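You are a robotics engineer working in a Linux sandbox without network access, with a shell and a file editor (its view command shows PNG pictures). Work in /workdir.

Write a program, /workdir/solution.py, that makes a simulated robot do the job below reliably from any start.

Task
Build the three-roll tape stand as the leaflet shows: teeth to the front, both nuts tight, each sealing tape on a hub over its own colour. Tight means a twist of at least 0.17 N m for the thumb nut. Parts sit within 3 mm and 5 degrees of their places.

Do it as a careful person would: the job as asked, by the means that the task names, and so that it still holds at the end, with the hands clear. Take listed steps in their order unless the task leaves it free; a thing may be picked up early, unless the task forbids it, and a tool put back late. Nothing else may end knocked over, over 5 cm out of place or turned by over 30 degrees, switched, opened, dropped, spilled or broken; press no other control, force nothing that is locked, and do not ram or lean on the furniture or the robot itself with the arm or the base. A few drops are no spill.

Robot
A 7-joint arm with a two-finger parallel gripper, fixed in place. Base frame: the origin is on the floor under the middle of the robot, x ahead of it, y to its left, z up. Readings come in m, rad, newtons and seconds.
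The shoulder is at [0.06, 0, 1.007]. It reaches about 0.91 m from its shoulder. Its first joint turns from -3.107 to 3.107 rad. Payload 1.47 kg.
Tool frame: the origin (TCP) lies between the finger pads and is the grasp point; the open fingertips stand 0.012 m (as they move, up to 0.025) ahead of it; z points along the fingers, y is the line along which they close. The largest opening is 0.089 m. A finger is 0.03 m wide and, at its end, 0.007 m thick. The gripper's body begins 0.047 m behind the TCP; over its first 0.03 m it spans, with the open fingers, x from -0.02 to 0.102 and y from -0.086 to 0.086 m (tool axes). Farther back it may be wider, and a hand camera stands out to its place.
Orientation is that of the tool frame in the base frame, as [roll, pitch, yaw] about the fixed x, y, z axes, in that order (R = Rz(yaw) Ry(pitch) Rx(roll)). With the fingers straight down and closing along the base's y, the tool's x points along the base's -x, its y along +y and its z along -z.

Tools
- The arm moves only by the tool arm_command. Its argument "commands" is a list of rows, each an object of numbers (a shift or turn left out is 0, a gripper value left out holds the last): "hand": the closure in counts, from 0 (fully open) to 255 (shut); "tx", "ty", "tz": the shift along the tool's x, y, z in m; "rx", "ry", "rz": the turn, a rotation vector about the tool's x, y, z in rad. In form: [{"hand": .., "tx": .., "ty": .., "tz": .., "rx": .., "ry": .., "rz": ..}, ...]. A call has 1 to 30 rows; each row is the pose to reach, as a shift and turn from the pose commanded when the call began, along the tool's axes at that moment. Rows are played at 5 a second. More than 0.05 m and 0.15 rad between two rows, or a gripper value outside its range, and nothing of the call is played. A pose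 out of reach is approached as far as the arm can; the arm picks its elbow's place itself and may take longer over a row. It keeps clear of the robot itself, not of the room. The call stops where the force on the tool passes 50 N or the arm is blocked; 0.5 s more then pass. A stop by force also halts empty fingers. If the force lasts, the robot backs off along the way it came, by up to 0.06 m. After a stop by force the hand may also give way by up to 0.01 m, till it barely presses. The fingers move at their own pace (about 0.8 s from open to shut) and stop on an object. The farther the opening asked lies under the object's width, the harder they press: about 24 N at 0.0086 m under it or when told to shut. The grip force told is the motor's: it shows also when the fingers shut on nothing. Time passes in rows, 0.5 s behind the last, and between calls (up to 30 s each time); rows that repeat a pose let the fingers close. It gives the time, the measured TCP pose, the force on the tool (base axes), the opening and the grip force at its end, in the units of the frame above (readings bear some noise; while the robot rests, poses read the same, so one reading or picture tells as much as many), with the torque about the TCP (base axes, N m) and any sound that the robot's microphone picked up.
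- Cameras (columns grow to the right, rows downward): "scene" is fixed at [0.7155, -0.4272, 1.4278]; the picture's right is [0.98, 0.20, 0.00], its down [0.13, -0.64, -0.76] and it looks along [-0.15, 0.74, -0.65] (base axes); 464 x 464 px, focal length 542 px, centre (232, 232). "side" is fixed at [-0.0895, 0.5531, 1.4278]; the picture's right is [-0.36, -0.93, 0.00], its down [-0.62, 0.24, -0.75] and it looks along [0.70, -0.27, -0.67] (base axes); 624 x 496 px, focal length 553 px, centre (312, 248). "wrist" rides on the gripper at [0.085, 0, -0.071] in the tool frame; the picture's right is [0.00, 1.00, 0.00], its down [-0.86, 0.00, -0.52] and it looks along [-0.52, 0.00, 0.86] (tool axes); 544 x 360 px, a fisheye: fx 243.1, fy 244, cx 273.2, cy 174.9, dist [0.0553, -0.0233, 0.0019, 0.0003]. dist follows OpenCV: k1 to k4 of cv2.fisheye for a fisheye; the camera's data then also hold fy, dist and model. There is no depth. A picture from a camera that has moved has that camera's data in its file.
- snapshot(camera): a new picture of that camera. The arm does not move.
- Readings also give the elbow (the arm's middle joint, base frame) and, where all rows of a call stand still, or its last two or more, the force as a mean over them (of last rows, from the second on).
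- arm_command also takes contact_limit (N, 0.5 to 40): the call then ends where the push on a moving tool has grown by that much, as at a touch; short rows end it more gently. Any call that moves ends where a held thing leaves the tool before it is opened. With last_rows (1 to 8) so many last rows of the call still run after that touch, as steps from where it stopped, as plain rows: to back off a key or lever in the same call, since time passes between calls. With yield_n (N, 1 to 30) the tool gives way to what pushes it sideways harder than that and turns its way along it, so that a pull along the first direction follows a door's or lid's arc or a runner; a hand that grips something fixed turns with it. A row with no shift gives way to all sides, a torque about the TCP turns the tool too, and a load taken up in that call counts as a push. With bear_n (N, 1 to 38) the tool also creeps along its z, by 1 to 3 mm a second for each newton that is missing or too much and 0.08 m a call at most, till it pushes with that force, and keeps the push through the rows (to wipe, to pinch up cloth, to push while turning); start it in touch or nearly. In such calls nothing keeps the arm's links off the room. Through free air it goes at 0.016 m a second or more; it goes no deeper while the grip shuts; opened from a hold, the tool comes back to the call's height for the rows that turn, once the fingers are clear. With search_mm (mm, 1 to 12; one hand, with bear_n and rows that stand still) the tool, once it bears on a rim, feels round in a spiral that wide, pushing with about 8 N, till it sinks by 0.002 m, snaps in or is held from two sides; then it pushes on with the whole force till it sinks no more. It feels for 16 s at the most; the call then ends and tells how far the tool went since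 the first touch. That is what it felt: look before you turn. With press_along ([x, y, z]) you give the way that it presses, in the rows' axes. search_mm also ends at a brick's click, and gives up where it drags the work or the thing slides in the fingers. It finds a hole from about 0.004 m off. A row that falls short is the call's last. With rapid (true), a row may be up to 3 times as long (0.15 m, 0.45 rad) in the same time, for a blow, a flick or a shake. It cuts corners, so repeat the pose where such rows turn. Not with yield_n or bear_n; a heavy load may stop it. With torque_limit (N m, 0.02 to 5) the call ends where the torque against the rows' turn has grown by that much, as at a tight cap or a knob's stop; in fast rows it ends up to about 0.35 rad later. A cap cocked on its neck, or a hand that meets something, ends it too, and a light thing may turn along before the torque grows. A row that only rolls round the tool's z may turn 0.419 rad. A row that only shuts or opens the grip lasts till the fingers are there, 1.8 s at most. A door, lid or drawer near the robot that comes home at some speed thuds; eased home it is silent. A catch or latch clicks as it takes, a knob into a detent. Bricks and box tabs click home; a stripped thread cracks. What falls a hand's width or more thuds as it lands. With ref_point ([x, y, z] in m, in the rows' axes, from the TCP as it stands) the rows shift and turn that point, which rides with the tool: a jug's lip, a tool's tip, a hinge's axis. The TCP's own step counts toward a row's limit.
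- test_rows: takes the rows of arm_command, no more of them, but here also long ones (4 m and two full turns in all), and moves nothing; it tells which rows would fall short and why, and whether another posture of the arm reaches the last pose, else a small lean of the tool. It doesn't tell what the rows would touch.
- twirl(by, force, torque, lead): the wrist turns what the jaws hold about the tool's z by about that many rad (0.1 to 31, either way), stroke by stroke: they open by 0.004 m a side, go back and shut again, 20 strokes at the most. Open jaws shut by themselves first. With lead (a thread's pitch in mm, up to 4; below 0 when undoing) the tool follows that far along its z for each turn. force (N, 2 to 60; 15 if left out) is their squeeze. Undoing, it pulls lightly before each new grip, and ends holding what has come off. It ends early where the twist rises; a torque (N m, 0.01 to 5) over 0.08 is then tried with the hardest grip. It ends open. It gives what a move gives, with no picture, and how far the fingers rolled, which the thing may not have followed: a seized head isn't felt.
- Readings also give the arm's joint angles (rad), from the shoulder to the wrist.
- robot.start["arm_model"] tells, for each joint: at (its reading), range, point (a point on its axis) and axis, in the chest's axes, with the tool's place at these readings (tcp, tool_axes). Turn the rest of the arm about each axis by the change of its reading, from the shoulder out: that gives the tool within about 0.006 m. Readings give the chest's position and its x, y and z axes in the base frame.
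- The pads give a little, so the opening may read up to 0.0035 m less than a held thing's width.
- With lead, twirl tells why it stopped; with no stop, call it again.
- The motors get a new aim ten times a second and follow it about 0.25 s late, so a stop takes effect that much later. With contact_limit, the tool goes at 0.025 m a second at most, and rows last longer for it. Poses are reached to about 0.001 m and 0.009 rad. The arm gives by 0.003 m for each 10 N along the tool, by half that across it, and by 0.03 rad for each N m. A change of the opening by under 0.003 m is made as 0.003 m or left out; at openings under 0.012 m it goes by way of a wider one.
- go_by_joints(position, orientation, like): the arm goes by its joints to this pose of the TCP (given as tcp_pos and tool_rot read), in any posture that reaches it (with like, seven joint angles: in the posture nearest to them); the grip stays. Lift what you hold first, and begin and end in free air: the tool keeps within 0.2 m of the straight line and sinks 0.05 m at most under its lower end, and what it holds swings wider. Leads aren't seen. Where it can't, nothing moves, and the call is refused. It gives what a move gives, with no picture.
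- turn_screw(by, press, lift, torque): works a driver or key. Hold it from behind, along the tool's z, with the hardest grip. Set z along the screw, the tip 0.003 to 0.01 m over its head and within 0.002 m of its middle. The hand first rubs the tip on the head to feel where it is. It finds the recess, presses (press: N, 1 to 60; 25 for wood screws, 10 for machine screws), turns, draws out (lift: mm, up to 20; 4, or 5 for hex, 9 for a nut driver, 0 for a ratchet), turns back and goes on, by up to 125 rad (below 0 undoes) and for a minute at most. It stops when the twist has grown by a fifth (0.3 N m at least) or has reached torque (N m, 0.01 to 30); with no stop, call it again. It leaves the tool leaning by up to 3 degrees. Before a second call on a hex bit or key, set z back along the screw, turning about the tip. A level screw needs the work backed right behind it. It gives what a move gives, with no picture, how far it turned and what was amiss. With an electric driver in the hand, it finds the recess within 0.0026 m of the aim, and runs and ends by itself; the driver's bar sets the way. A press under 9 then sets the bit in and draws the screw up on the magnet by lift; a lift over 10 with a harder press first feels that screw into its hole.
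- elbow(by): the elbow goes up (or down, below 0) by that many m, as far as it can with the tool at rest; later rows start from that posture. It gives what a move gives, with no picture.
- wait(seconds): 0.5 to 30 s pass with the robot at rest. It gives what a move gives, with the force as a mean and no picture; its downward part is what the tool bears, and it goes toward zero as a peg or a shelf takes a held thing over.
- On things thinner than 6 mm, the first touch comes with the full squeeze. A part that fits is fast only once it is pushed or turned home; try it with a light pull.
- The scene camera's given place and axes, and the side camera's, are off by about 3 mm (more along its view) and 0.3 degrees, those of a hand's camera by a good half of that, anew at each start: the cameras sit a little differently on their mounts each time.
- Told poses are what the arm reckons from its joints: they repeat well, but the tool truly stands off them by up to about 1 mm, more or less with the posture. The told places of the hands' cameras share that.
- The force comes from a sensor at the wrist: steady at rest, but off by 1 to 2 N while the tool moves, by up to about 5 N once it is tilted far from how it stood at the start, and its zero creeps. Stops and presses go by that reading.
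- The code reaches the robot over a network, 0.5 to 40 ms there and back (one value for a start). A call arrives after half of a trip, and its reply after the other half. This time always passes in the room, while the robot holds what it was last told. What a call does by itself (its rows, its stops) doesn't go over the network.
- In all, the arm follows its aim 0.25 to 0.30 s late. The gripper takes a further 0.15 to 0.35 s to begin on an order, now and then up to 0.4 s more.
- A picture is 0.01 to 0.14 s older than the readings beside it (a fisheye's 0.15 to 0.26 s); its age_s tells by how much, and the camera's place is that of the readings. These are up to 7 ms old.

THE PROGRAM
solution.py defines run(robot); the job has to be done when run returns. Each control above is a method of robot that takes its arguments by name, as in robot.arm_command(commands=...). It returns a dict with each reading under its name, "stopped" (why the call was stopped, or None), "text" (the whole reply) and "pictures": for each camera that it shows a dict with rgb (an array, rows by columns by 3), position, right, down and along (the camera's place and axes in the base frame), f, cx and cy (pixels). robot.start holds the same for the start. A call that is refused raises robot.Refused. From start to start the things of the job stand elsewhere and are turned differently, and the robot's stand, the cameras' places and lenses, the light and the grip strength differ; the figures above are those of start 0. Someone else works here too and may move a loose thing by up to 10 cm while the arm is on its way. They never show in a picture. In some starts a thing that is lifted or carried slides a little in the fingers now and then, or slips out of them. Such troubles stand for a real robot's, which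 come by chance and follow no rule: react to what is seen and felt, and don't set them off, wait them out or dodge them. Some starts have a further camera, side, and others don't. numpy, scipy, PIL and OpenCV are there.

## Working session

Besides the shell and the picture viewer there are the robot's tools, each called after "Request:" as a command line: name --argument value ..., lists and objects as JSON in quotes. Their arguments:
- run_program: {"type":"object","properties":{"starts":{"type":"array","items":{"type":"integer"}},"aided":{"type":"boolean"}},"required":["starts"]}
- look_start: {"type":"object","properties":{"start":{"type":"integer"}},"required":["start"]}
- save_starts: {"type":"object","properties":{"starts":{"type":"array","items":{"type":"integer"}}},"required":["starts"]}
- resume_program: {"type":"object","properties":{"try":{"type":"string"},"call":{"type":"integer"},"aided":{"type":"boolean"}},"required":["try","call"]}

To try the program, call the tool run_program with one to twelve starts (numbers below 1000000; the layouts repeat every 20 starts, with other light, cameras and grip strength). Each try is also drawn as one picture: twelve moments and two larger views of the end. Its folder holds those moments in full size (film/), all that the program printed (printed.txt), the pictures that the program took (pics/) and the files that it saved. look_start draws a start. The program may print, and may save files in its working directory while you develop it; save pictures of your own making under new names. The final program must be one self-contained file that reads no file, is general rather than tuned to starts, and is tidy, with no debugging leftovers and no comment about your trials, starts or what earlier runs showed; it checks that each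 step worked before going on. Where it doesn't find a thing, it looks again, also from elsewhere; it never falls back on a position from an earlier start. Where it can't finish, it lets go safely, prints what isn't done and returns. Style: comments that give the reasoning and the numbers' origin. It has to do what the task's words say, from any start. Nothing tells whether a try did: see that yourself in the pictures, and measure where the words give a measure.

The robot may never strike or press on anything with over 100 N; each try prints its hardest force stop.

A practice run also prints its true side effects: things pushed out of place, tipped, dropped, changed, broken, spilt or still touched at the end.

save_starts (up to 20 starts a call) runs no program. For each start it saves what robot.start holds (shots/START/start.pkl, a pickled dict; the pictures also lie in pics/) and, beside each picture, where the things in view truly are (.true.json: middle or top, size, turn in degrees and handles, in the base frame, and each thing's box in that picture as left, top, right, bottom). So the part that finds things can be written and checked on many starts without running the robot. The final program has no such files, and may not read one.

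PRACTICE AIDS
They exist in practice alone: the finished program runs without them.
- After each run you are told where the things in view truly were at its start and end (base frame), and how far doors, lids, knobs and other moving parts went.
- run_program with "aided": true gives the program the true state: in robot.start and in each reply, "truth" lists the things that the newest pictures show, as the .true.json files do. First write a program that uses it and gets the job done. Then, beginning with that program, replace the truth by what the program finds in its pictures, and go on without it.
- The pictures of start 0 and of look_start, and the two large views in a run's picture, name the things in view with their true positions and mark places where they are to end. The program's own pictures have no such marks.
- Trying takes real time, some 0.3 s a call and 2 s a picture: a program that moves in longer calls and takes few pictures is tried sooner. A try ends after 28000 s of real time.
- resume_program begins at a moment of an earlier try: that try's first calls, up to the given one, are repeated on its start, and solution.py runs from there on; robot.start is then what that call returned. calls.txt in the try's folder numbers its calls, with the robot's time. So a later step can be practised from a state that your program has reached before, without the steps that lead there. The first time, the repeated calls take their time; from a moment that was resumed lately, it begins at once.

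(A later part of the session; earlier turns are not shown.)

```bash
cd /workdir && cat src/c_vision.py src/d_arm.py
```

```text
# ---------------------------------------------------------------- seeing

class View:
    """A wrist picture. `mount` corrects the camera's told pose and is shared by all views."""

    def __init__(self, picture, tool, width, mount):
        self.rgb = picture["rgb"]
        self.smooth = cv2.GaussianBlur(self.rgb.astype(np.float32), (0, 0), 0.7)
        self.tool, self.width, self.mount = tool, width, mount
        self.fingers = fingers_shape(round(width), round(width), 1.5)
        self.heeded = np.ones(self.rgb.shape[:2], np.float32)
        self.told = frame(1000 * np.array(picture["position"]), [picture[k] for k in ("right", "down", "along")])
        self.focal = np.array([picture["f"], picture["fy"]])
        self.centre = np.array([picture["cx"], picture["cy"]]) - 0.5  # OpenCV counts from a pixel's middle
        self.dist = np.r_[np.asarray(picture["dist"])[::-1], 1.0]

    @property
    def camera(self):
        return self.told @ self.mount

    def project(self, points, camera=None):
        """Pixels of points, by OpenCV's fisheye model."""
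        local = place(inv(self.camera if camera is None else camera), points)
        radius = np.hypot(local[..., 0], local[..., 1]) + 1e-9
        angle = np.arctan2(radius, local[..., 2]).clip(max=1.5)
        scale = angle * np.polyval(self.dist, angle ** 2) / radius
        return self.centre + self.focal * local[..., :2] * scale[..., None]

    def in_frame(self, pixels):
        """Inside the lens's circle and above the gripper's body, which fills the last 45 rows."""
        rows = pixels[..., 1]
        return ((np.linalg.norm(pixels - self.centre, axis=-1) < 1.05 * self.focal[0])
                & (rows > 4) & (rows < len(self.rgb) - 48))

    def sees(self, points, others=()):
        """Which points are in the frame and hidden neither by the fingers nor by other parts."""
        seen = self.in_frame(self.project(points))
        for shape, pose in [(self.fingers, self.tool), *others]:
            back = inv(pose)
            seen[seen] = ~shape.hides(place(back, self.camera[:3, 3]), place(back, points[seen]))
        return seen

    def outline(self, shape, pose, others=()):
        """Points and tangents, in the shape's own frame, of its edges that show here."""
        points, tangents = shape.outline(place(inv(pose), self.camera[:3, 3]))
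        if shape.name == "pads":
            return points, tangents
        seen = self.sees(place(pose, points), others)
        return points[seen], tangents[seen]

    def without(self, others):
        """This view, but heedless of the edges that the other things account for."""
        view = copy.copy(self)
        view.heeded = self.heeded.copy()
        for shape, pose in others:
            points, tangents = self.outline(shape, pose, [other for other in others if other[1] is not pose])
            ends = self.project(place(pose, np.stack([points - 2.5 * tangents, points + 2.5 * tangents], 1)))
            cv2.polylines(view.heeded, list(ends.round().astype(np.int32)), False, 0, 2)
        return view

    def sample(self, pixels, picture=None):
        pixels = pixels.astype(np.float32)
        return cv2.remap(self.smooth if picture is None else picture, pixels[..., 0], pixels[..., 1], cv2.INTER_CUBIC)

    def match(self, shape, pose, reach, others=()):
        """Looks across each visible model edge, `reach` pixels each way, for an edge in the picture.

        Returns the model points, the normals and pixels of what was found, and weights from 0 to 1.
        """
        points, tangents = self.outline(shape, pose, others)
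        if not len(points):
            return points, np.zeros((0, 2)), np.zeros((0, 2)), np.zeros(0)
        pixels = self.project(place(pose, points))
        along = unit(self.project(place(pose, points + 0.1 * tangents)) - pixels)
        normals = along[:, ::-1] * (1, -1)
        offsets = np.arange(-reach - 1, reach + 1.01, 0.25)
        across = pixels[:, None] + normals[:, None] * offsets[:, None]
        strips = [self.sample(across + k * along[:, None]) for k in (-1.2, 0, 1.2)]
        profile = np.mean(strips, 0)
        level = profile.mean(2)[:, 2:-2] + 25
        slope = np.linalg.norm(profile[:, 4:] - profile[:, :-4], axis=2)
        # An edge that merely crosses the model's changes the picture along it as well.
        drift = np.linalg.norm(strips[2] - strips[0], axis=2)[:, 2:-2] / 2.4
        contrast = (slope - drift).clip(0) / level * self.sample(across, self.heeded)[:, 2:-2].clip(0, 1)
        weight = (contrast ** 2 / (contrast ** 2 + 0.045 ** 2))[:, 1:-1]
        peak = (slope[:, 1:-1] >= slope[:, 2:]) & (slope[:, 1:-1] >= slope[:, :-2])
        offsets = offsets[3:-3]
        merit = peak * weight * (0.6 + contrast[:, 1:-1].clip(max=0.4)) * np.exp(-(offsets / reach) ** 2)
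        i, best = np.arange(len(points)), merit.argmax(1)
        a, b, c = slope[i, best], slope[i, best + 1], slope[i, best + 2]
        found = offsets[best] + 0.125 * ((a - c) / np.minimum(a - 2 * b + c, -1e-6)).clip(-1, 1)
        return points, normals, pixels + normals * found[:, None], (peak * weight)[i, best]

    def misses(self, pose, matches, camera=None):
        """How many pixels the matched model points lie beside their edges."""
        points, normals, found, _ = matches
        return ((self.project(place(pose, points), camera) - found) * normals).sum(1)

    def edge_map(self, centre, half, cell):
        """Edge directions (complex, by doubled angles) on a level square, and the weight of each cell."""
        ticks = np.arange(-half, half + 1) * cell
        xs, ys = np.meshgrid(ticks, ticks)
        points = centre + np.dstack([xs, ys, 0 * xs])
        pixels = self.project(points)
        tone = np.log(self.sample(pixels).clip(0) + 25)
        dx, dy = (cv2.Sobel(tone, cv2.CV_32F, *order, scale=0.125) for order in ((1, 0), (0, 1)))
        sight = points - self.camera[:3, 3]
        footprint = np.linalg.norm(sight, axis=2) / self.focal[0]
        faint = 0.06 * np.minimum(cell / footprint, 1.5)
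        edges = -((dx + 1j * dy) ** 2).sum(2) / ((dx * dx + dy * dy).sum(2) + faint ** 2)
        coarse = points[::3, ::3]
        seen = self.sees(coarse.reshape(-1, 3)).reshape(coarse.shape[:2]).astype(np.uint8)
        seen = cv2.resize(cv2.erode(seen, np.ones((2, 2))), xs.shape, interpolation=cv2.INTER_NEAREST)
        # Near and steep views show a level edge best.
        return edges * self.sample(pixels, self.heeded), seen * (unit(sight)[..., 2] / footprint) ** 2

    def tint(self, points):
        """The summed colour, less its grey, at those of the points that show. Glare adds nothing to it."""
        points = points[self.sees(points)]
        if not len(points):
            return np.zeros(3)
        colours = self.sample(self.project(points)[None])[0]
        return (colours - colours.mean(1, keepdims=True)).sum(0)


def search(views, shape, attitudes, centre, radius, rise, count, cell=2.5):
    """The likeliest poses of a shape in one of the attitudes, with its foot up to `rise` above `centre`.

    The views' edges are pooled in level layers, two cells apart. For each attitude, the roughly
    level edges that show from above are then summed over all places at once.
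    """
    size = int(shape.radius / cell) + 2
    half, storeys = int(radius / cell) + size, int(rise / (2 * cell)) + 1
    side = 2 * half + 1
    templates = []
    for attitude in attitudes:
        rest = shift(z=-shape.span(attitude)[0]) @ attitude
        points, tangents = shape.outline(place(inv(rest), 1e5 * Z))
        points, tangents = place(rest, points), tangents @ rest[:3, :3].T
        x, y, z = np.round(points / (cell, cell, 2 * cell)).astype(int).T
        bins = np.round(np.arctan2(tangents[:, 1], tangents[:, 0]) * 8 / np.pi).astype(int) % 8
        entries = np.column_stack([bins, (z * side + y + size) * side + x + size])
        templates.append((rest, np.unique(entries[abs(tangents[:, 2]) < 0.7], axis=0)))
    used = {layer for _, entries in templates for layer in entries[:, 1] // side ** 2}
    responses = np.zeros((8, max(used) + storeys + 1, side, side), np.int16)
    for layer in {layer + storey for layer in used for storey in range(storeys)}:
        maps = [view.edge_map(centre + 2 * cell * layer * Z, half, cell) for view in views]
        edges = sum(edges * weight for edges, weight in maps) / (sum(weight for _, weight in maps) + 1e-9)
        for k in range(8):
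            responses[k, layer] = 30 * cv2.GaussianBlur((edges * np.exp(-0.25j * np.pi * k)).real, (0, 0), 0.6)
    responses = responses.reshape(8, -1)
    found = []
    for rest, entries in templates:
        score = np.zeros(storeys * side * side, np.int16)
        for k, offset in entries.tolist():
            score += responses[k, offset:offset + len(score)]
        score = score.reshape(storeys, side, side)[:, :-2 * size, :-2 * size]
        best = score.max(0)
        peaks = np.argwhere(best == cv2.dilate(best, np.ones((7, 7))))
        for y, x in peaks[np.argsort(-best[tuple(peaks.T)])[:count // len(templates) + 2]]:
            step = cell * np.array([x + size - half, y + size - half, 2 * score[:, y, x].argmax()])
            found.append((best[y, x] / np.sqrt(len(entries)), shift(*centre + step) @ rest))
    poses = []
    for _, pose in sorted(found, key=lambda entry: -entry[0]):
        offsets = (shape.offset(pose, other) for other in poses)
        if not any(np.linalg.norm(step) < 10 and angle < 20 * DEG for step, angle in offsets):
            poses.append(pose)
        if len(poses) == count:
            break
    return poses


def adjust(misses, weights, amounts, reach):
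    """One robust Gauss-Newton step; the amounts are in units of their own uncertainty.

    Returns the new amounts and the support: the share of the visible edges that the pictures bear out.
    """
    now, ones = misses(amounts), np.eye(len(amounts))
    slopes = np.column_stack([(misses(amounts + 1e-3 * e) - now) / 1e-3 for e in ones])
    step = np.zeros(len(amounts))
    for _ in range(6):
        # Cauchy weights; neighbouring samples err alike, so each counts as good to a pixel only.
        trust = weights / (1 + ((now + slopes @ step) / (0.3 * reach)) ** 2)
        step = -np.linalg.solve(slopes.T @ (slopes * trust[:, None]) + ones, slopes.T @ (now * trust) + amounts)
    return amounts + step, np.mean(weights * np.exp(-((now + slopes @ step) / 0.9) ** 2))


def refine(views, shape, pose, spread, others=(), reaches=(4, 2.5, 1.5, 1.5), axes=None):
    """Fits a pose to the edges in the views, and returns it with its support.

    `spread` says how far the given pose may be off (mm and rad, 0 for not at all) along and about
    the axes of the pose `axes`; these are the base frame's, at the part's origin, if left out.
    """
    axes = spot(pose) if axes is None else axes
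    spread = np.asarray(spread, float)
    free = np.eye(6)[spread > 0] * spread
    amounts, support = np.zeros(len(free)), 0.0

    def moved(by):
        return axes @ nudge(by @ free) @ inv(axes) @ pose

    def misses(by):
        return np.concatenate([view.misses(moved(by), match) for view, match in zip(views, matches)])

    for reach in reaches:
        matches = [view.match(shape, moved(amounts), reach, others) for view in views]
        weights = np.concatenate([match[3] for match in matches])
        if len(weights) < 15:
            return pose, 0.0
        amounts, support = adjust(misses, weights, amounts, reach)
    return moved(amounts), support


def calibrate(views, base):
    """Finds how the camera truly sits on the gripper from views of the base and of the finger pads.

    Sets the views' shared mount, and returns the base's pose and its support.
    """
    mount = views[0].mount
    seen = [refine([view], BASE, base, (5, 5, 3, 0.01, 0.01, 0.03), reaches=(7, 5, 3, 2, 1.5))[0] for view in views]
    on_base = [view.match(BASE, pose, 1.5) for view, pose in zip(views, seen)]
    # How far off may be: the mount, the base (the desk is level), and in each view the told
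    # pose of the tool and the fingers, which have play along their closing line.
    spread = np.array([(2, 2, 2, 0.004, 0.004, 0.004), (10, 10, 10, 0, 0, 0.05)]
                      + [(0.3, 0.3, 0.3, 0.0005, 0.0005, 0.0005), (0, 0.6, 0, 0, 0, 0)] * len(views))
    amounts = np.zeros(np.count_nonzero(spread))

    def unpack(by):
        steps = spread.copy()
        steps[spread > 0] *= by
        return [nudge(step) for step in steps]

    def misses(by):
        seat, moved, *errors = unpack(by)
        return np.concatenate(
            [view.misses(base @ moved, match, view.tool @ error @ inv(view.tool) @ view.told @ seat)
             for view, match, error in zip(views, on_base, errors[::2])]
            + [view.misses(view.tool @ play, match, view.told @ seat)
               for view, match, play in zip(views, on_pads, errors[1::2])])

    for reach in (8, 5, 3, 2, 1.5, 1.5):
        on_pads = [view.match(pads_shape(view.width), view.tool @ play, reach)
                   for view, play in zip(views, unpack(amounts)[3::2])]
        weights = np.concatenate([match[3] for match in on_base + on_pads])
        amounts, support = adjust(misses, weights, amounts, reach)
        mount[:] = unpack(amounts)[0]
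    return base @ unpack(amounts)[1], support

# ---------------------------------------------------------------- the arm

class Arm:
    """The robot's controls in mm, and a model of its joints to choose postures by."""

    def __init__(self, robot):
        self.robot = robot
        model = robot.start["arm_model"]
        chest = frame(1000 * np.array(robot.start["chest position"]), robot.start["chest axes"])
        self.at, self.limits = np.array(model["at"]), np.array(model["range"])
        self.pivots = place(chest, 1000 * np.array(model["point"]))
        self.axes = unit(np.array(model["axis"])) @ chest[:3, :3].T
        self.modelled = chest @ frame(1000 * np.array(model["tcp"]), model["tool_axes"])
        self.shoulder = self.pivots[0]
        self.mount = np.eye(4)
        self.read(robot.start)

    def read(self, reply):
        self.pose = shift(*1000 * np.array(reply["tcp_pos"]))
        self.pose[:3, :3] = Rotation.from_euler("xyz", reply["tool_rot"]).as_matrix()
        self.aim = self.pose
        self.width = 1000 * reply["width"]
        self.force, self.torque = np.array(reply["ft_force"]), np.array(reply["wrist_torque"])
        self.joints = np.array(reply["joint angles"])
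        self.stopped = reply["stopped"]
        return reply

    def reckon(self, joints):
        """The tool's pose at these joint angles, and how each joint shifts and turns it."""
        pose, axes, pivots = np.eye(4), [], []
        for angle, pivot, axis in zip(joints - self.at, self.pivots, self.axes):
            axes.append(pose[:3, :3] @ axis)
            pivots.append(place(pose, pivot))
            pose = pose @ shift(*pivot) @ turn(axis, angle) @ shift(*-pivot)
        pose = pose @ self.modelled
        return pose, np.hstack([np.cross(axes, pose[:3, 3] - pivots), axes]).T

    def solve(self, goal, joints):
        """Joint angles near the given ones that reach the goal; the third, the elbow's swivel, stays."""
        scale = np.repeat((1 / 300, 1), 3)  # a turn counts as its sweep at a forearm's length
        for _ in range(25):
            pose, slopes = self.reckon(joints)
            miss = (gap(pose, goal).reshape(2, 3) @ pose[:3, :3].T).ravel() * scale
            if np.linalg.norm(miss) < 2e-3:
                return (joints + np.pi) % (2 * np.pi) - np.pi
            slopes = slopes * scale[:, None] * (1, 1, 0, 1, 1, 1, 1)
            step = slopes.T @ np.linalg.solve(slopes @ slopes.T + 1e-3 * np.eye(6), miss)
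            joints = joints + step / max(1, abs(step).max() / 0.6)
        return None

    def strain(self, joints):
        """Grows near the joints' ends, as the elbow leaves its place on top, and as the wrist straightens."""
        if joints is None:
            return np.inf
        room = np.minimum(joints - self.limits[:, 0], self.limits[:, 1] - joints)
        if room.min() < 0.1:
            return np.inf
        return (12 * ((0.7 - room).clip(0) ** 2).sum() + joints[2] ** 2 + 0.1 * joints[4] ** 2
                + 6 * max(0.5 - abs(joints[5]), 0) ** 2)

    def posture(self, goal, then=(), near=False, bound=np.inf):
        """The easiest joint angles at the goal, from which the poses `then` follow; and their strain.

        With `near`, the way from the present angles counts as well. A strain over `bound` is of no interest.
        """
        azimuth = self.azimuth(goal)
        # The fingers and the wrist, 250 mm behind them, have to keep off the robot's own column.
        if min(self.reach(pose @ shift(z=-back)) for pose in (goal, *then) for back in (0, 250)) < 190:
            return None, np.inf
        twists = (0, -1.5, 1.5) if goal[2, 2] > -0.8 else (0,)
        seeds = [np.array([azimuth - swivel / 2, 0.2, swivel, 1.3, twist, 1.0, azimuth - heading(goal)])
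                 for swivel in (0, -0.5, 0.5, -1.0, 1.0) for twist in twists]
        best, least = None, bound
        for seed in seeds + near * [self.joints]:
            if seed[2] ** 2 > least:
                continue
            chain = [self.solve(goal, seed)]
            for pose in then:
                if chain[-1] is not None:
                    joints = self.solve(pose, chain[-1])
                    chain.append(joints if joints is None or abs(joints - chain[-1]).max() < 1.5 else None)
            strain = max(map(self.strain, chain))
            if near and strain < least:
                strain += 0.05 * ((chain[0] - self.joints) ** 2).sum()
            if strain < least:
                best, least = chain[0], strain
        return best, np.inf if best is None else least

    def azimuth(self, pose):
        return np.arctan2(*(pose[:3, 3] - self.shoulder)[1::-1])

    def reach(self, pose):
        return np.linalg.norm((pose[:3, 3] - self.shoulder)[:2])

    def travel(self, goal, then=()):
        """Goes by the joints through free air, in stages that keep within 20 mm of the straight line."""
        end, _ = self.posture(goal, then, near=True)
        if end is None:
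            raise Trouble("a pose is out of reach")
        start, origin = self.joints, self.pose[:3, 3]
        stray = np.linalg.norm(self.reckon((start + end) / 2)[0][:3, 3] - (origin + goal[:3, 3]) / 2)
        stages = int(np.sqrt(stray / 20)) + 1
        for share in np.arange(1, stages + 1) / stages:
            like = start + share * (end - start)
            stage = goal.copy() if share == 1 else self.reckon(like)[0]
            stage[:3, 3] = origin + share * (goal[:3, 3] - origin)
            try:
                self.read(self.robot.go_by_joints(
                    position=(stage[:3, 3] / 1000).tolist(), like=like.tolist(),
                    orientation=Rotation.from_matrix(stage[:3, :3]).as_euler("xyz").tolist()))
            except self.robot.Refused:
                self.move(stage)
            if self.stopped:
                raise Trouble(f"the arm was stopped on its way: {self.stopped}")

    def play(self, poses, opening=None, **options):
        """Plays one row for each pose."""
        rows = []
        for pose in poses:
            step = gap(self.aim, pose) / np.repeat((1000, 1), 3)
            rows.append(dict(zip(("tx", "ty", "tz", "rx", "ry", "rz"), step.round(4).tolist())))
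            if opening is not None:
                rows[-1]["hand"] = round(np.clip(255 * (1 - opening / 89.5), 0, 255))
        reply = self.read(self.robot.arm_command(commands=rows, **options))
        # Rows count from the pose commanded, which the motors only meet to 1 mm and 0.009 rad.
        off = gap(poses[-1], self.pose)
        if not self.stopped and np.linalg.norm(off[:3]) < 1.5 and np.linalg.norm(off[3:]) < 0.012:
            self.aim = poses[-1]
        return reply

    def line(self, goal, pace):
        step = gap(self.aim, goal)
        n = int(max(np.linalg.norm(step[:3]) / pace, np.linalg.norm(step[3:]) / 0.1)) + 1
        return [self.aim @ nudge(step * k / n) for k in range(1, n + 1)]

    def move(self, goal, pace=25.0, opening=None):
        """Goes straight to the goal through free air, `pace` mm a row."""
        poses = self.line(goal, pace) + [goal]
        for first in range(0, len(poses), 30):
            self.play(poses[first:first + 30], opening)
            if self.stopped:
                raise Trouble(f"the arm was stopped: {self.stopped}")
        if np.linalg.norm(gap(goal, self.pose)[:3]) > 6:
            raise Trouble("the arm fell short")

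    def feel(self, goal, limit=4.0):
        """Goes slowly toward the goal till something pushes back. Returns the mm that were left.

        The force reads 1 to 2 N off while the tool moves, so only a touch that recurs counts.
        """
        left = np.inf
        for _ in range(5):
            self.play((self.line(goal, 3.0) + [goal])[:30], contact_limit=limit)
            before, left = left, np.linalg.norm(goal[:3, 3] - self.pose[:3, 3])
            if left < 1.5 or before - left < 1.5 or self.force @ self.pose[:3, 2] < -limit:
                break
        return left

    def jaws(self, opening):
        self.play([self.aim], opening)

    def rest(self):
        """Waits half a second for fresh readings."""
        aim = self.aim
        self.read(self.robot.wait(seconds=0.5))
        self.aim = aim

    def look(self):
        self.rest()  # a picture is up to 0.26 s old
        return View(self.robot.snapshot(camera="wrist")["pictures"]["wrist"], self.pose, self.width, self.mount)
```

```bash
cd /workdir && cat src/e_job.py src/f_grasps.py dev/rec.py
```

```text
# ---------------------------------------------------------------- knowing where things are

class Part:
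    def __init__(self, shape, pose, lost=False):
        self.shape, self.pose = shape, pose
        self.lost = lost      # it has to be searched for
        self.plain = 0.33     # the least support that confirms it; a part that is absent gets up to 0.25
        self.tight = False


def attitudes(shape, tilted):
    """The ways a shape can lie level, or else lean on something, in steps of about 6 mm at its ends."""
    step = min(6 / shape.radius / DEG, 15)
    if not tilted:
        leans = shape.lies
    elif shape.round:
        leans = [turn(Y, angle * DEG) for angle in np.arange(step, 180 / len(shape.flips), 1.5 * step)]
    else:
        angles = np.arange(-36, 37, 12) * DEG
        leans = [turn(X, a) @ turn(Y, b) @ lie for lie in shape.lies for a in angles for b in angles
                 if 0 < np.hypot(a, b) < 40 * DEG and shape.span(lie) @ np.array([-1, 1]) < 60]
    return [yaw @ lean for lean in leans
            for yaw in ([SAME] if shape.round and abs(lean[2, 2]) > 0.999 else yaws(step))]


def settled(shape, pose):
    """The pose laid exactly level if it is within 1.5 mm of that; a round part is spun so that its y is level."""
    if shape.round:
        pose = pose @ turn(Z, np.arctan2(-pose[2, 1], -pose[2, 0]))
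    for lie, flip in itertools.product(shape.lies, shape.flips):
        up = pose[:3, :3] @ (lie @ flip)[2, :3]
        if np.linalg.norm(up - Z) * shape.radius < 1.5:
            return spot(pose) @ turn(np.cross(up, Z), 1.0) @ inv(spot(pose)) @ pose
    return pose


class Bench:
    """The things on the desk, and the looks that keep their poses up to date."""

    def __init__(self, robot):
        self.arm = Arm(robot)
        self.parts, self.base, self.holder = [], None, None
        self.held, self.grip = None, None  # the part in the fingers, and its pose in the tool frame
        self.desk = DESK

    def of(self, shape):
        return [part for part in self.parts if part.shape is shape]

    def others(self, *parts):
        return [(other.shape, other.pose) for other in self.parts if other not in parts and not other.lost]

    def on_base(self):
        return [part for part in self.parts if part not in (self.base, self.held) and not part.lost
                and BASE.clearance(place(inv(self.base.pose), [[*part.pose[:2, 3], self.desk + 12]])) < 0]

    def update(self, part, pose):
        if part is self.base:
            for rider in self.on_base():
                rider.pose = pose @ inv(part.pose) @ rider.pose
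        part.pose, part.lost = pose, False

    # ------------------------------------------------------------ moving about

    def aloft(self, tool):
        """The pose straight above, 25 mm clear of everything and of the finished stand's 90 mm."""
        top = max([self.desk + 90] + [shape.span(pose)[1] for shape, pose in self.others(self.held)])
        lowest = hand_shape(18, 89).span(tool)[0]
        if self.held:
            lowest = min(lowest, self.held.shape.span(tool @ self.grip)[0])
        return shift(z=max(top + 25 - lowest, 0)) @ tool

    def rise(self):
        if self.aloft(self.arm.pose)[2, 3] > self.arm.pose[2, 3] + 3:
            self.arm.move(self.aloft(self.arm.aim))

    def go(self, goal, then=(), opening=None):
        """Up, across and down to the goal, in a posture from which the poses `then` can follow."""
        self.rise()
        self.arm.travel(self.aloft(goal), [goal, *then])
        self.arm.move(goal, opening=opening)

    def look(self):
        view = self.arm.look()
        if self.held:
            self.held.pose = view.tool @ self.grip
        return view

    def look_at(self, point, yaw, lean, distance, opening=89):
        """A view of the point, shifted in or out if the arm needs it. `yaw` counts from outward."""
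        arm = self.arm
        outward = shift(*point) @ turn(Z, arm.azimuth(shift(*point)))
        for shifted in np.arange(0, 400, 40) * (1 if arm.reach(outward) < 500 else -1):
            tool = self.aloft(outward @ shift(shifted) @ turn(Z, yaw * DEG) @ DOWN
                              @ turn(Y, lean * DEG) @ shift(15, 0, -distance))
            if arm.posture(tool)[1] < 6:
                break
        self.go(tool, opening=None if self.held else opening)
        return self.look()

    def circle(self, pose, distance=110):
        """Three views of a place from all round."""
        return [self.look_at((*pose[:2, 3], self.desk + 30), yaw, lean, distance, opening)
                for yaw, lean, opening in ((-115, 8, 89), (0, 31, 50), (115, 8, 89))]

    def overview(self, again):
        """Views of all the desk within reach, from about the height where the arm starts."""
        views = []
        for azimuth in (-20, 35, 70) if again else (-40, 10, 55):
            point = place(shift(*self.arm.shoulder[:2], self.desk) @ turn(Z, azimuth * DEG), (600 - 50 * again) * X)
            views.append(self.look_at(point, 0, 33, 370))
        return views

    # ------------------------------------------------------------ finding

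    def best_of(self, part, views, poses, spread):
        """The pose that the views bear out best, refined from the given ones, and its support."""
        others = self.others(part)
        rough = [refine(views, part.shape, pose, spread, others, (4, 2.5)) for pose in poses]
        fine = [refine(views, part.shape, pose @ alike, spread, others, (4, 2.5, 1.5, 1.5))
                for pose, _ in sorted(rough, key=lambda fit: -fit[1])[:4] for alike in part.shape.lookalikes]
        return max(fine, key=lambda fit: fit[1])

    def spy(self, part, views, centre, radius, standing=False):
        """Searches the views for a part, among the edges that no known thing accounts for.

        It may lie on anything up to the plates' tops, unless it is known to be `standing` on the desk.
        """
        shape, views = part.shape, [view.without(self.others(part)) for view in views]
        centre, best = np.array([*centre[:2, 3], self.desk]), (part.pose, 0.0)
        if standing:
            upright = [SAME] if shape.round else yaws(4)
            return self.best_of(part, views, search(views, shape, upright, centre, radius, 0, 8), (4, 4, 1, 0, 0, 0.05))
        for tilted in (False, True):
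            poses = search(views, shape, attitudes(shape, tilted), centre, radius, 70, 30, 3.0)
            poses = [pose for pose in poses if self.fits_in(part, pose, -8)] + [part.pose]
            pose, support = self.best_of(part, views, poses, (4, 4, 4, 0.1, 0.1, 0.1))
            if support > best[1] and self.fits_in(part, pose, -4):
                best = settled(shape, pose), support
            if best[1] > 0.6:
                break
        return best

    def fits_in(self, part, pose, margin):
        """Whether the part would keep this margin from the desk and from other things."""
        return part.shape.span(pose)[0] - self.desk > min(margin, -1) and all(
            separation(part.shape, pose, shape, at) > margin for shape, at in self.others(part, self.base))

    def find(self, part):
        """Searches round where the part was last, then all over the desk; a find is confirmed from close by."""
        standing, last = part is self.base, part.pose
        guess = last
        for attempt in range(5):
            views = self.circle(guess)
            if not standing and apart(guess, self.base.pose) < 200:
                self.refit(self.base, views)
            pose, support = self.spy(part, views, guess, 150, standing)
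            if support > 0.33 and apart(pose, guess) < 60:
                if apart(pose, last) < 3:  # it was there all along, so it shows but faintly in this light
                    part.plain *= 0.6
                self.update(part, pose)
                return views
            if support < 0.25 or apart(pose, guess) < 60:
                pose, _ = self.spy(part, self.overview(attempt % 2), last, 330, standing)
            guess = pose
        raise Trouble(f"the {part.shape.name} is nowhere to be seen")

    def refit(self, part, views, spread=2.0):
        """Follows a resting part from its last pose, if the views bear it out there."""
        pose, support = refine(views, part.shape, part.pose, (spread, spread, 1.0, 0, 0, spread / 100),
                               self.others(part), (6, 4, 2.5, 1.5, 1.5) if spread > 2 else (3, 2, 1.5))
        if support > part.plain:
            self.update(part, pose)
        return support > part.plain

    def track(self, part, views, spread=2.0):
        if not self.refit(part, views, spread):
            part.lost = True
            raise Trouble(f"the {part.shape.name} is not where it was")

    def survey(self):
        """Finds the base, calibrates the camera on it, then finds the holders with their parts, and the nuts."""
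        views = self.overview(False)
        self.base, close = self.discover(BASE, views, shift(*self.arm.shoulder) @ shift(300), 650)
        self.base.pose, _ = calibrate(close, self.base.pose)
        self.desk = self.base.pose[2, 3]
        self.parts.append(self.base)
        patch = np.array(list(itertools.product((-7, 0, 7), AXLE_Y + np.array([-9, 0, 9]), [BASE_TOP])))
        patches = [sum(view.tint(place(self.base.pose @ shift(x), patch)) for view in close) for x in BAYS]
        views += close
        for holder, places in STATIONS:
            whole = Shape(holder.name, lookalikes=[ABOUT]).add(holder)
            for shape, pose in places:
                whole.add(shape, pose)
            station, close = self.discover(whole, views, self.base.pose, 450)
            station.shape = holder
            parts = [Part(shape, station.pose @ pose) for shape, pose in places]
            self.parts += [station, *parts]
            for part in parts:
                poses = [part.pose @ alike for alike in part.shape.lookalikes]
                part.pose, support = self.best_of(part, close, poses, (2, 2, 1, 0, 0, 0.02))
                part.lost = support < part.plain
            views += close
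        self.holder = self.of(HOLDER)[0]
        for _ in range(2):
            nut = Part(NUT, self.base.pose)
            nut.pose, support = self.spy(nut, views, self.base.pose, 400, standing=True)
            nut.lost = support < nut.plain
            self.parts.append(nut)
        return patches, views

    def discover(self, shape, views, centre, radius):
        """Finds a thing that stands on the desk. Returns it, and the close views that confirm it."""
        part = Part(shape, centre)
        for again in (False, True):
            if again:
                views += self.overview(True)
            part.pose, _ = self.spy(part, views, centre, radius, standing=True)
            close = self.circle(part.pose)
            part.pose, support = self.best_of(part, close, [part.pose], (5, 5, 3, 0, 0, 0.05))
            if support > 0.25:
                return part, close
        raise Trouble(f"the {shape.name} is nowhere to be seen")


# ---------------------------------------------------------------- how each part is handled

Grasp = namedtuple("Grasp", "cost pose width opening")  # the tool's pose in the part's frame
Way = namedtuple("Way", "grasp start end")              # the part's poses as taken and as put

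# fitting: grasps that serve at its seat. turning: any others, to lay it down in one of the `rests`.
# looks: heights over the seat, the first for the approach. fall: from how high it drops in by itself,
# or 0 if it has to be guided all the way. release: how far the fingers have room to open there.
Handling = namedtuple("Handling", "fitting turning rests looks fall release")


def pinch(cost, at, lean, width, inset, play=14):
    """Pads that take a thing `width` thick at the origin of `at`, closing along that frame's y.

    The camera's side faces its x and rises with `lean`. The origin lies `inset` mm inside the
    pads: from the side edge away from the camera (15 is the middle), and from their tip.
    """
    pose = at @ DOWN @ turn(Y, lean * DEG) @ shift(15 - inset[0], 0, inset[1] - tip_reach(width))
    return Grasp(cost, pose, width, width + play)


def all_round(shape, at, width):
    """Grasps from every direction about one closing line; shallow ones cost more."""
    grasps = [pinch(1 - min(side, 30 - side, tip) / 12, at @ face, lean, width, (side, tip))
              for face in ([SAME] if shape.round else [SAME, ABOUT]) for lean in range(0, 360, 15)
              for side, tip in ((15, 12), (8, 8), (22, 8), (15, 5), (3.5, 3.5), (26.5, 3.5))]
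    return [grasp for grasp in grasps if separation(BODY, grasp.pose, shape, SAME) > 5]


def handlings():
    across = turn(Z, np.pi / 2)
    # A pad is 30 mm wide and so is a bay: between the plates, only the corner of a leaning pad has room.
    plate = [pinch(abs(lean) / 20, shift(0, 2, 42) @ across @ face, lean, 12, (15, 14))
             for face in (SAME, ABOUT) for lean in (0, 12, 24, 45, 58)]
    rod = [pinch(cost + abs(x) / 42, inv(TIPPED) @ shift(x), lean, 8, inset, 16) for x in BAYS
           for cost, lean, inset in ((0, 45, (7.5, 7.5)), (0.6, 45, (4.2, 4.2)), (0.8, 15, (7, 4.2)))]
    bar = [pinch(cost, shift(z=4) @ face, lean, 20, inset) for face in (SAME, ABOUT)
           for cost, lean, inset in ((0, 25, (11, 4.8)), (0.6, 0, (15, 2.5)), (1.5, 45, (2, 2)))]
    nut = [pinch(0, SAME, 0, 24, (15, 4), 16)]
    # A hub is taken by its flange, since the barrel has to enter the tape's core.
    hub = [pinch(abs(lean - 30) / 30 + (12 - depth) / 8, shift(z=12.75), lean, 31,
                 (depth * np.sin(lean * DEG) + (1 if lean > 0 else 29), depth * np.cos(lean * DEG)))
           for lean in (30, 45, 60, -30) for depth in (12, 7)]
    # A roll turns by a right angle in the hand, which can lean 60 degrees one way and, for the
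    # camera, 30 the other. The pads' corner that ends lowest goes 9 mm past the roll's axis.
    roll = [pinch((17 - height) / -10 + 1, shift(9, 0, height), 60, 58, (30, 0), 12) for height in (7, 10, 13, 16)]
    on_end = [ROLLED, inv(ROLLED)]
    return {
        PLATE: Handling(plate, all_round(PLATE, shift(0, 2, 30) @ across, 12)
                        + all_round(PLATE, shift(0, 9, 28) @ ROLLED @ turn(Y, np.pi / 2), 56),
                        [SAME, *on_end, TIPPED, inv(TIPPED)], (45, 14, 11), 0, 12),
        ROD: Handling(rod, [grasp for x in (-50, -25, 0, 25, 50) for grasp in
                            (pinch(abs(x) / 30 + (12 - tip) / 10, inv(TIPPED) @ shift(x), lean, 8, (15, tip))
                             for lean in (0, 25) for tip in (12, 5.5, 2))],
                      [TIPPED], (45, 25, 16), 9, 8),
        BAR: Handling(bar, all_round(BAR, shift(z=4), 20) + all_round(BAR, shift(0, 3, 4) @ ROLLED, 8),
                      [SAME, TIPPED, inv(TIPPED), *on_end], (50, 25, 22), 0, 7),
        NUT: Handling(nut, all_round(NUT, SAME, 24), [SAME, TIPPED], (40, 12, 9), 0, 10),
        HUB: Handling(hub, all_round(HUB, shift(z=-2), 24) + all_round(HUB, shift(z=12.75), 31),
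                      [HUB.lies[1]], (55, 38, 27), 17, 9),
        TAPE: Handling([], all_round(TAPE, SAME, 58), [], (), 0, 10),
        ROLL: Handling(roll, all_round(ROLL, SAME, 58), [], (55, 40, 22), 16, 8),
    }
"""Development recorder: keeps every view, fit and call of a run, and logs the job's decisions."""
import sys,pickle,json,time,contextlib,traceback
import numpy as np
LOG={'views':[],'fits':[],'calls':[],'spies':[],'states':[]}
NAMES={'base':'tape stand base','tape on its hub':'sealing tape'}
def truth_near(M,part,pose=None):
    c=part.shape.corners;c=M.place(part.pose if pose is None else pose,(c.min(0)+c.max(0))/2)
    L=[t for d in [k[2] for k in LOG['calls'] if k[0]=='snapshot'][-1:] for t in d.get('truth',[]) if t['name']==NAMES.get(part.shape.name,part.shape.name)]
    if not L: return ''
    t=min(L,key=lambda t:np.linalg.norm(np.array(t['centre'])*1000-c))
    return f"err {(c-np.array(t['centre'])*1000).round(0)} tilt {t['tilt']}"
def g6(M,a,b): return (M.gap(a,b)*[1,1,1,1e3,1e3,1e3]).round(1)
def install(M,robot):
    np.set_printoptions(precision=1,suppress=True,linewidth=200)
    t0=time.time()
    def say(*a): print(f"[{len(LOG['calls'])} v{len(LOG['views'])-1} {time.time()-t0:.0f}s]",*a)
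    init=M.View.__init__
    def vinit(s,picture,tool,width,mount):
        init(s,picture,tool,width,mount); s.n=len(LOG['views'])
        LOG['views'].append(dict(picture=picture,tool=tool.copy(),width=width,mount=mount.copy()))
    M.View.__init__=vinit
    ref=M.refine;last=[0]
    def refine(views,shape,pose,*a,**k):
        p,q=ref(views,shape,pose,*a,**k);last[0]=q
        return p,q
    M.refine=refine
    def keep(views,part,pose,q): LOG['fits'].append(dict(views=[v.n for v in views],shape=part.shape.name,after=pose.copy(),support=q,mount=views[0].mount.copy()))
    def state(s): return dict(parts=[(p.shape.name,p.pose.copy(),p.lost) for p in s.parts],desk=s.desk,mount=s.arm.mount.copy(),call=len(LOG['calls']))
    def wrap(cls,name):
        f=getattr(cls,name)
        def deco(g): setattr(cls,name,lambda s,*a,**k:g(f,s,*a,**k))
        return deco
    @wrap(M.Bench,'refit')
    def _(f,s,part,views,*a):
        b=part.pose;r=f(s,part,views,*a);keep(views,part,part.pose,last[0])
        say('  refit',part.shape.name,g6(M,b,part.pose),'%.2f'%last[0],'' if r else 'WEAK '+truth_near(M,part));return r
    @wrap(M.Bench,'best_of')
    def _(f,s,part,views,poses,*a):
        p,q=f(s,part,views,poses,*a);keep(views,part,p,q)
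        say('  best',part.shape.name,p[:3,3].round(0),'up',p[2,:3].round(2).tolist(),'d',g6(M,part.pose,p) if M.apart(p,part.pose)<12 else '','%.2f'%q,truth_near(M,part,p));return p,q
    @wrap(M.Bench,'spy')
    def _(f,s,part,views,centre,radius,standing=False):
        LOG['spies'].append(dict(state(s),shape=part.shape.name,pose=part.pose.copy(),views=[v.n for v in views],centre=centre.copy(),radius=radius,standing=standing,index=s.parts.index(part) if part in s.parts else None))
        p,q=f(s,part,views,centre,radius,standing);say('spy',len(LOG['spies'])-1,part.shape.name,p[:3,3].round(0),'%.2f'%q,truth_near(M,part,p));return p,q
    @wrap(M.Handler,'regrip')
    def _(f,s,view):
        b=s.grip;f(s,view);p=s.held;q=ref([view],p.shape,p.pose,(.1,.1,.1,0,0,0),reaches=(1.5,))[1];keep([view],p,p.pose,q)
        d=(M.gap(np.eye(4),s.grip@M.inv(b))*[1,1,1,1e3,1e3,1e3]).round(1)
        say('  held',p.shape.name,d,'%.2f'%q,'w%.1f'%s.arm.width,truth_near(M,p),'SLID' if np.linalg.norm(d[:3])>2.5 else '')
    @wrap(M.Handler,'choose')
    def _(f,s,part,*a):
        w=f(s,part,*a)
        say('choose',part.shape.name,w and ('cost %.1f w%d lean %.0f/%.0f room %.1f'%(w.grasp.cost,w.grasp.width,*[np.degrees(np.arcsin((p@w.grasp.pose)[2,0])) for p in (w.start,w.end)],s.room(w.start@w.grasp.pose,w.grasp,part)),w.end[:3,3].round().tolist(),w.end[2,:3].round(1).tolist()));return w
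    @wrap(M.Arm,'feel')
    def _(f,s,*a):
        n=len(LOG['calls']);r=f(s,*a);say('  feel left %.1f'%r,'calls',len(LOG['calls'])-n,s.force);return r
    @wrap(M.Handler,'offer')
    def _(f,s,target,seat):
        r=f(s,target,seat);say('  offer',r,s.held and g6(M,target.pose@seat,s.arm.pose@s.grip));return r
    @wrap(M.Job,'advance')
    def _(f,s):
        LOG['states'].append(state(s));say('ADVANCE',[n for n,_ in s.missing()][:1],[p.shape.name for p in s.parts if p.lost]);return f(s)
    @wrap(M.Job,'tighten')
    def _(f,s,nut,seat):
        n=len(LOG['calls']);f(s,nut,seat)
        say('  tight',nut.tight,[(c[2]['fingers rolled'],c[2]['stopped']) for c in LOG['calls'][n:] if c[0]=='twirl'],[c[2]['wrist_torque'][2] for c in LOG['calls'][n:] if c[0]=='arm_command' and c[1]['commands'][-1]['rz']==.075])
    return say
class Spy:
    def __init__(s,r): s.r=r; s.start=r.start; s.Refused=r.Refused
    def __getattr__(s,n):
        def f(**k):
            try: d=getattr(s.r,n)(**k)
            except s.r.Refused as e:
                LOG['calls'].append((n,k,{'refused':str(e)},len(LOG['views'])));print('REFUSED',n,e,k if n!='arm_command' else '');raise
            LOG['calls'].append((n,k,{a:b for a,b in d.items() if a not in('pictures','text')},len(LOG['views'])))
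            for a in set(d)-KNOWN:
                if not a.startswith('stopped in'): print('NEWKEY',len(LOG['calls']),n,a,d[a])
            if d.get('stopped') and 'contact_limit' not in k and n!='twirl': print('   STOP',len(LOG['calls']),n,d['stopped'][:90])
            return d
        return f
KNOWN={'taken','stopped','text','t','tcp_pos','tool_rot','ft_force','wrist_torque','width','grasp_force','joint angles','elbow','chest position','chest axes','pictures','truth','mean force','fingers rolled','strokes',"joints allow a turn about the tool's z of",'the tool went since the first touch'}
def main(M,robot,hook=None):
    out=open('log.txt','w',buffering=1)
    try:
        with contextlib.redirect_stdout(out):
            say=install(M,robot)
            if hook: hook(M,say)
            M.run(Spy(robot))
    except Exception as e:
        traceback.print_exc(file=out);print('FAILED',repr(e))
    finally:
        pickle.dump(LOG,open('log.pkl','wb'));out.close()
        print(open('log.txt').read().splitlines()[-1][:200])
```

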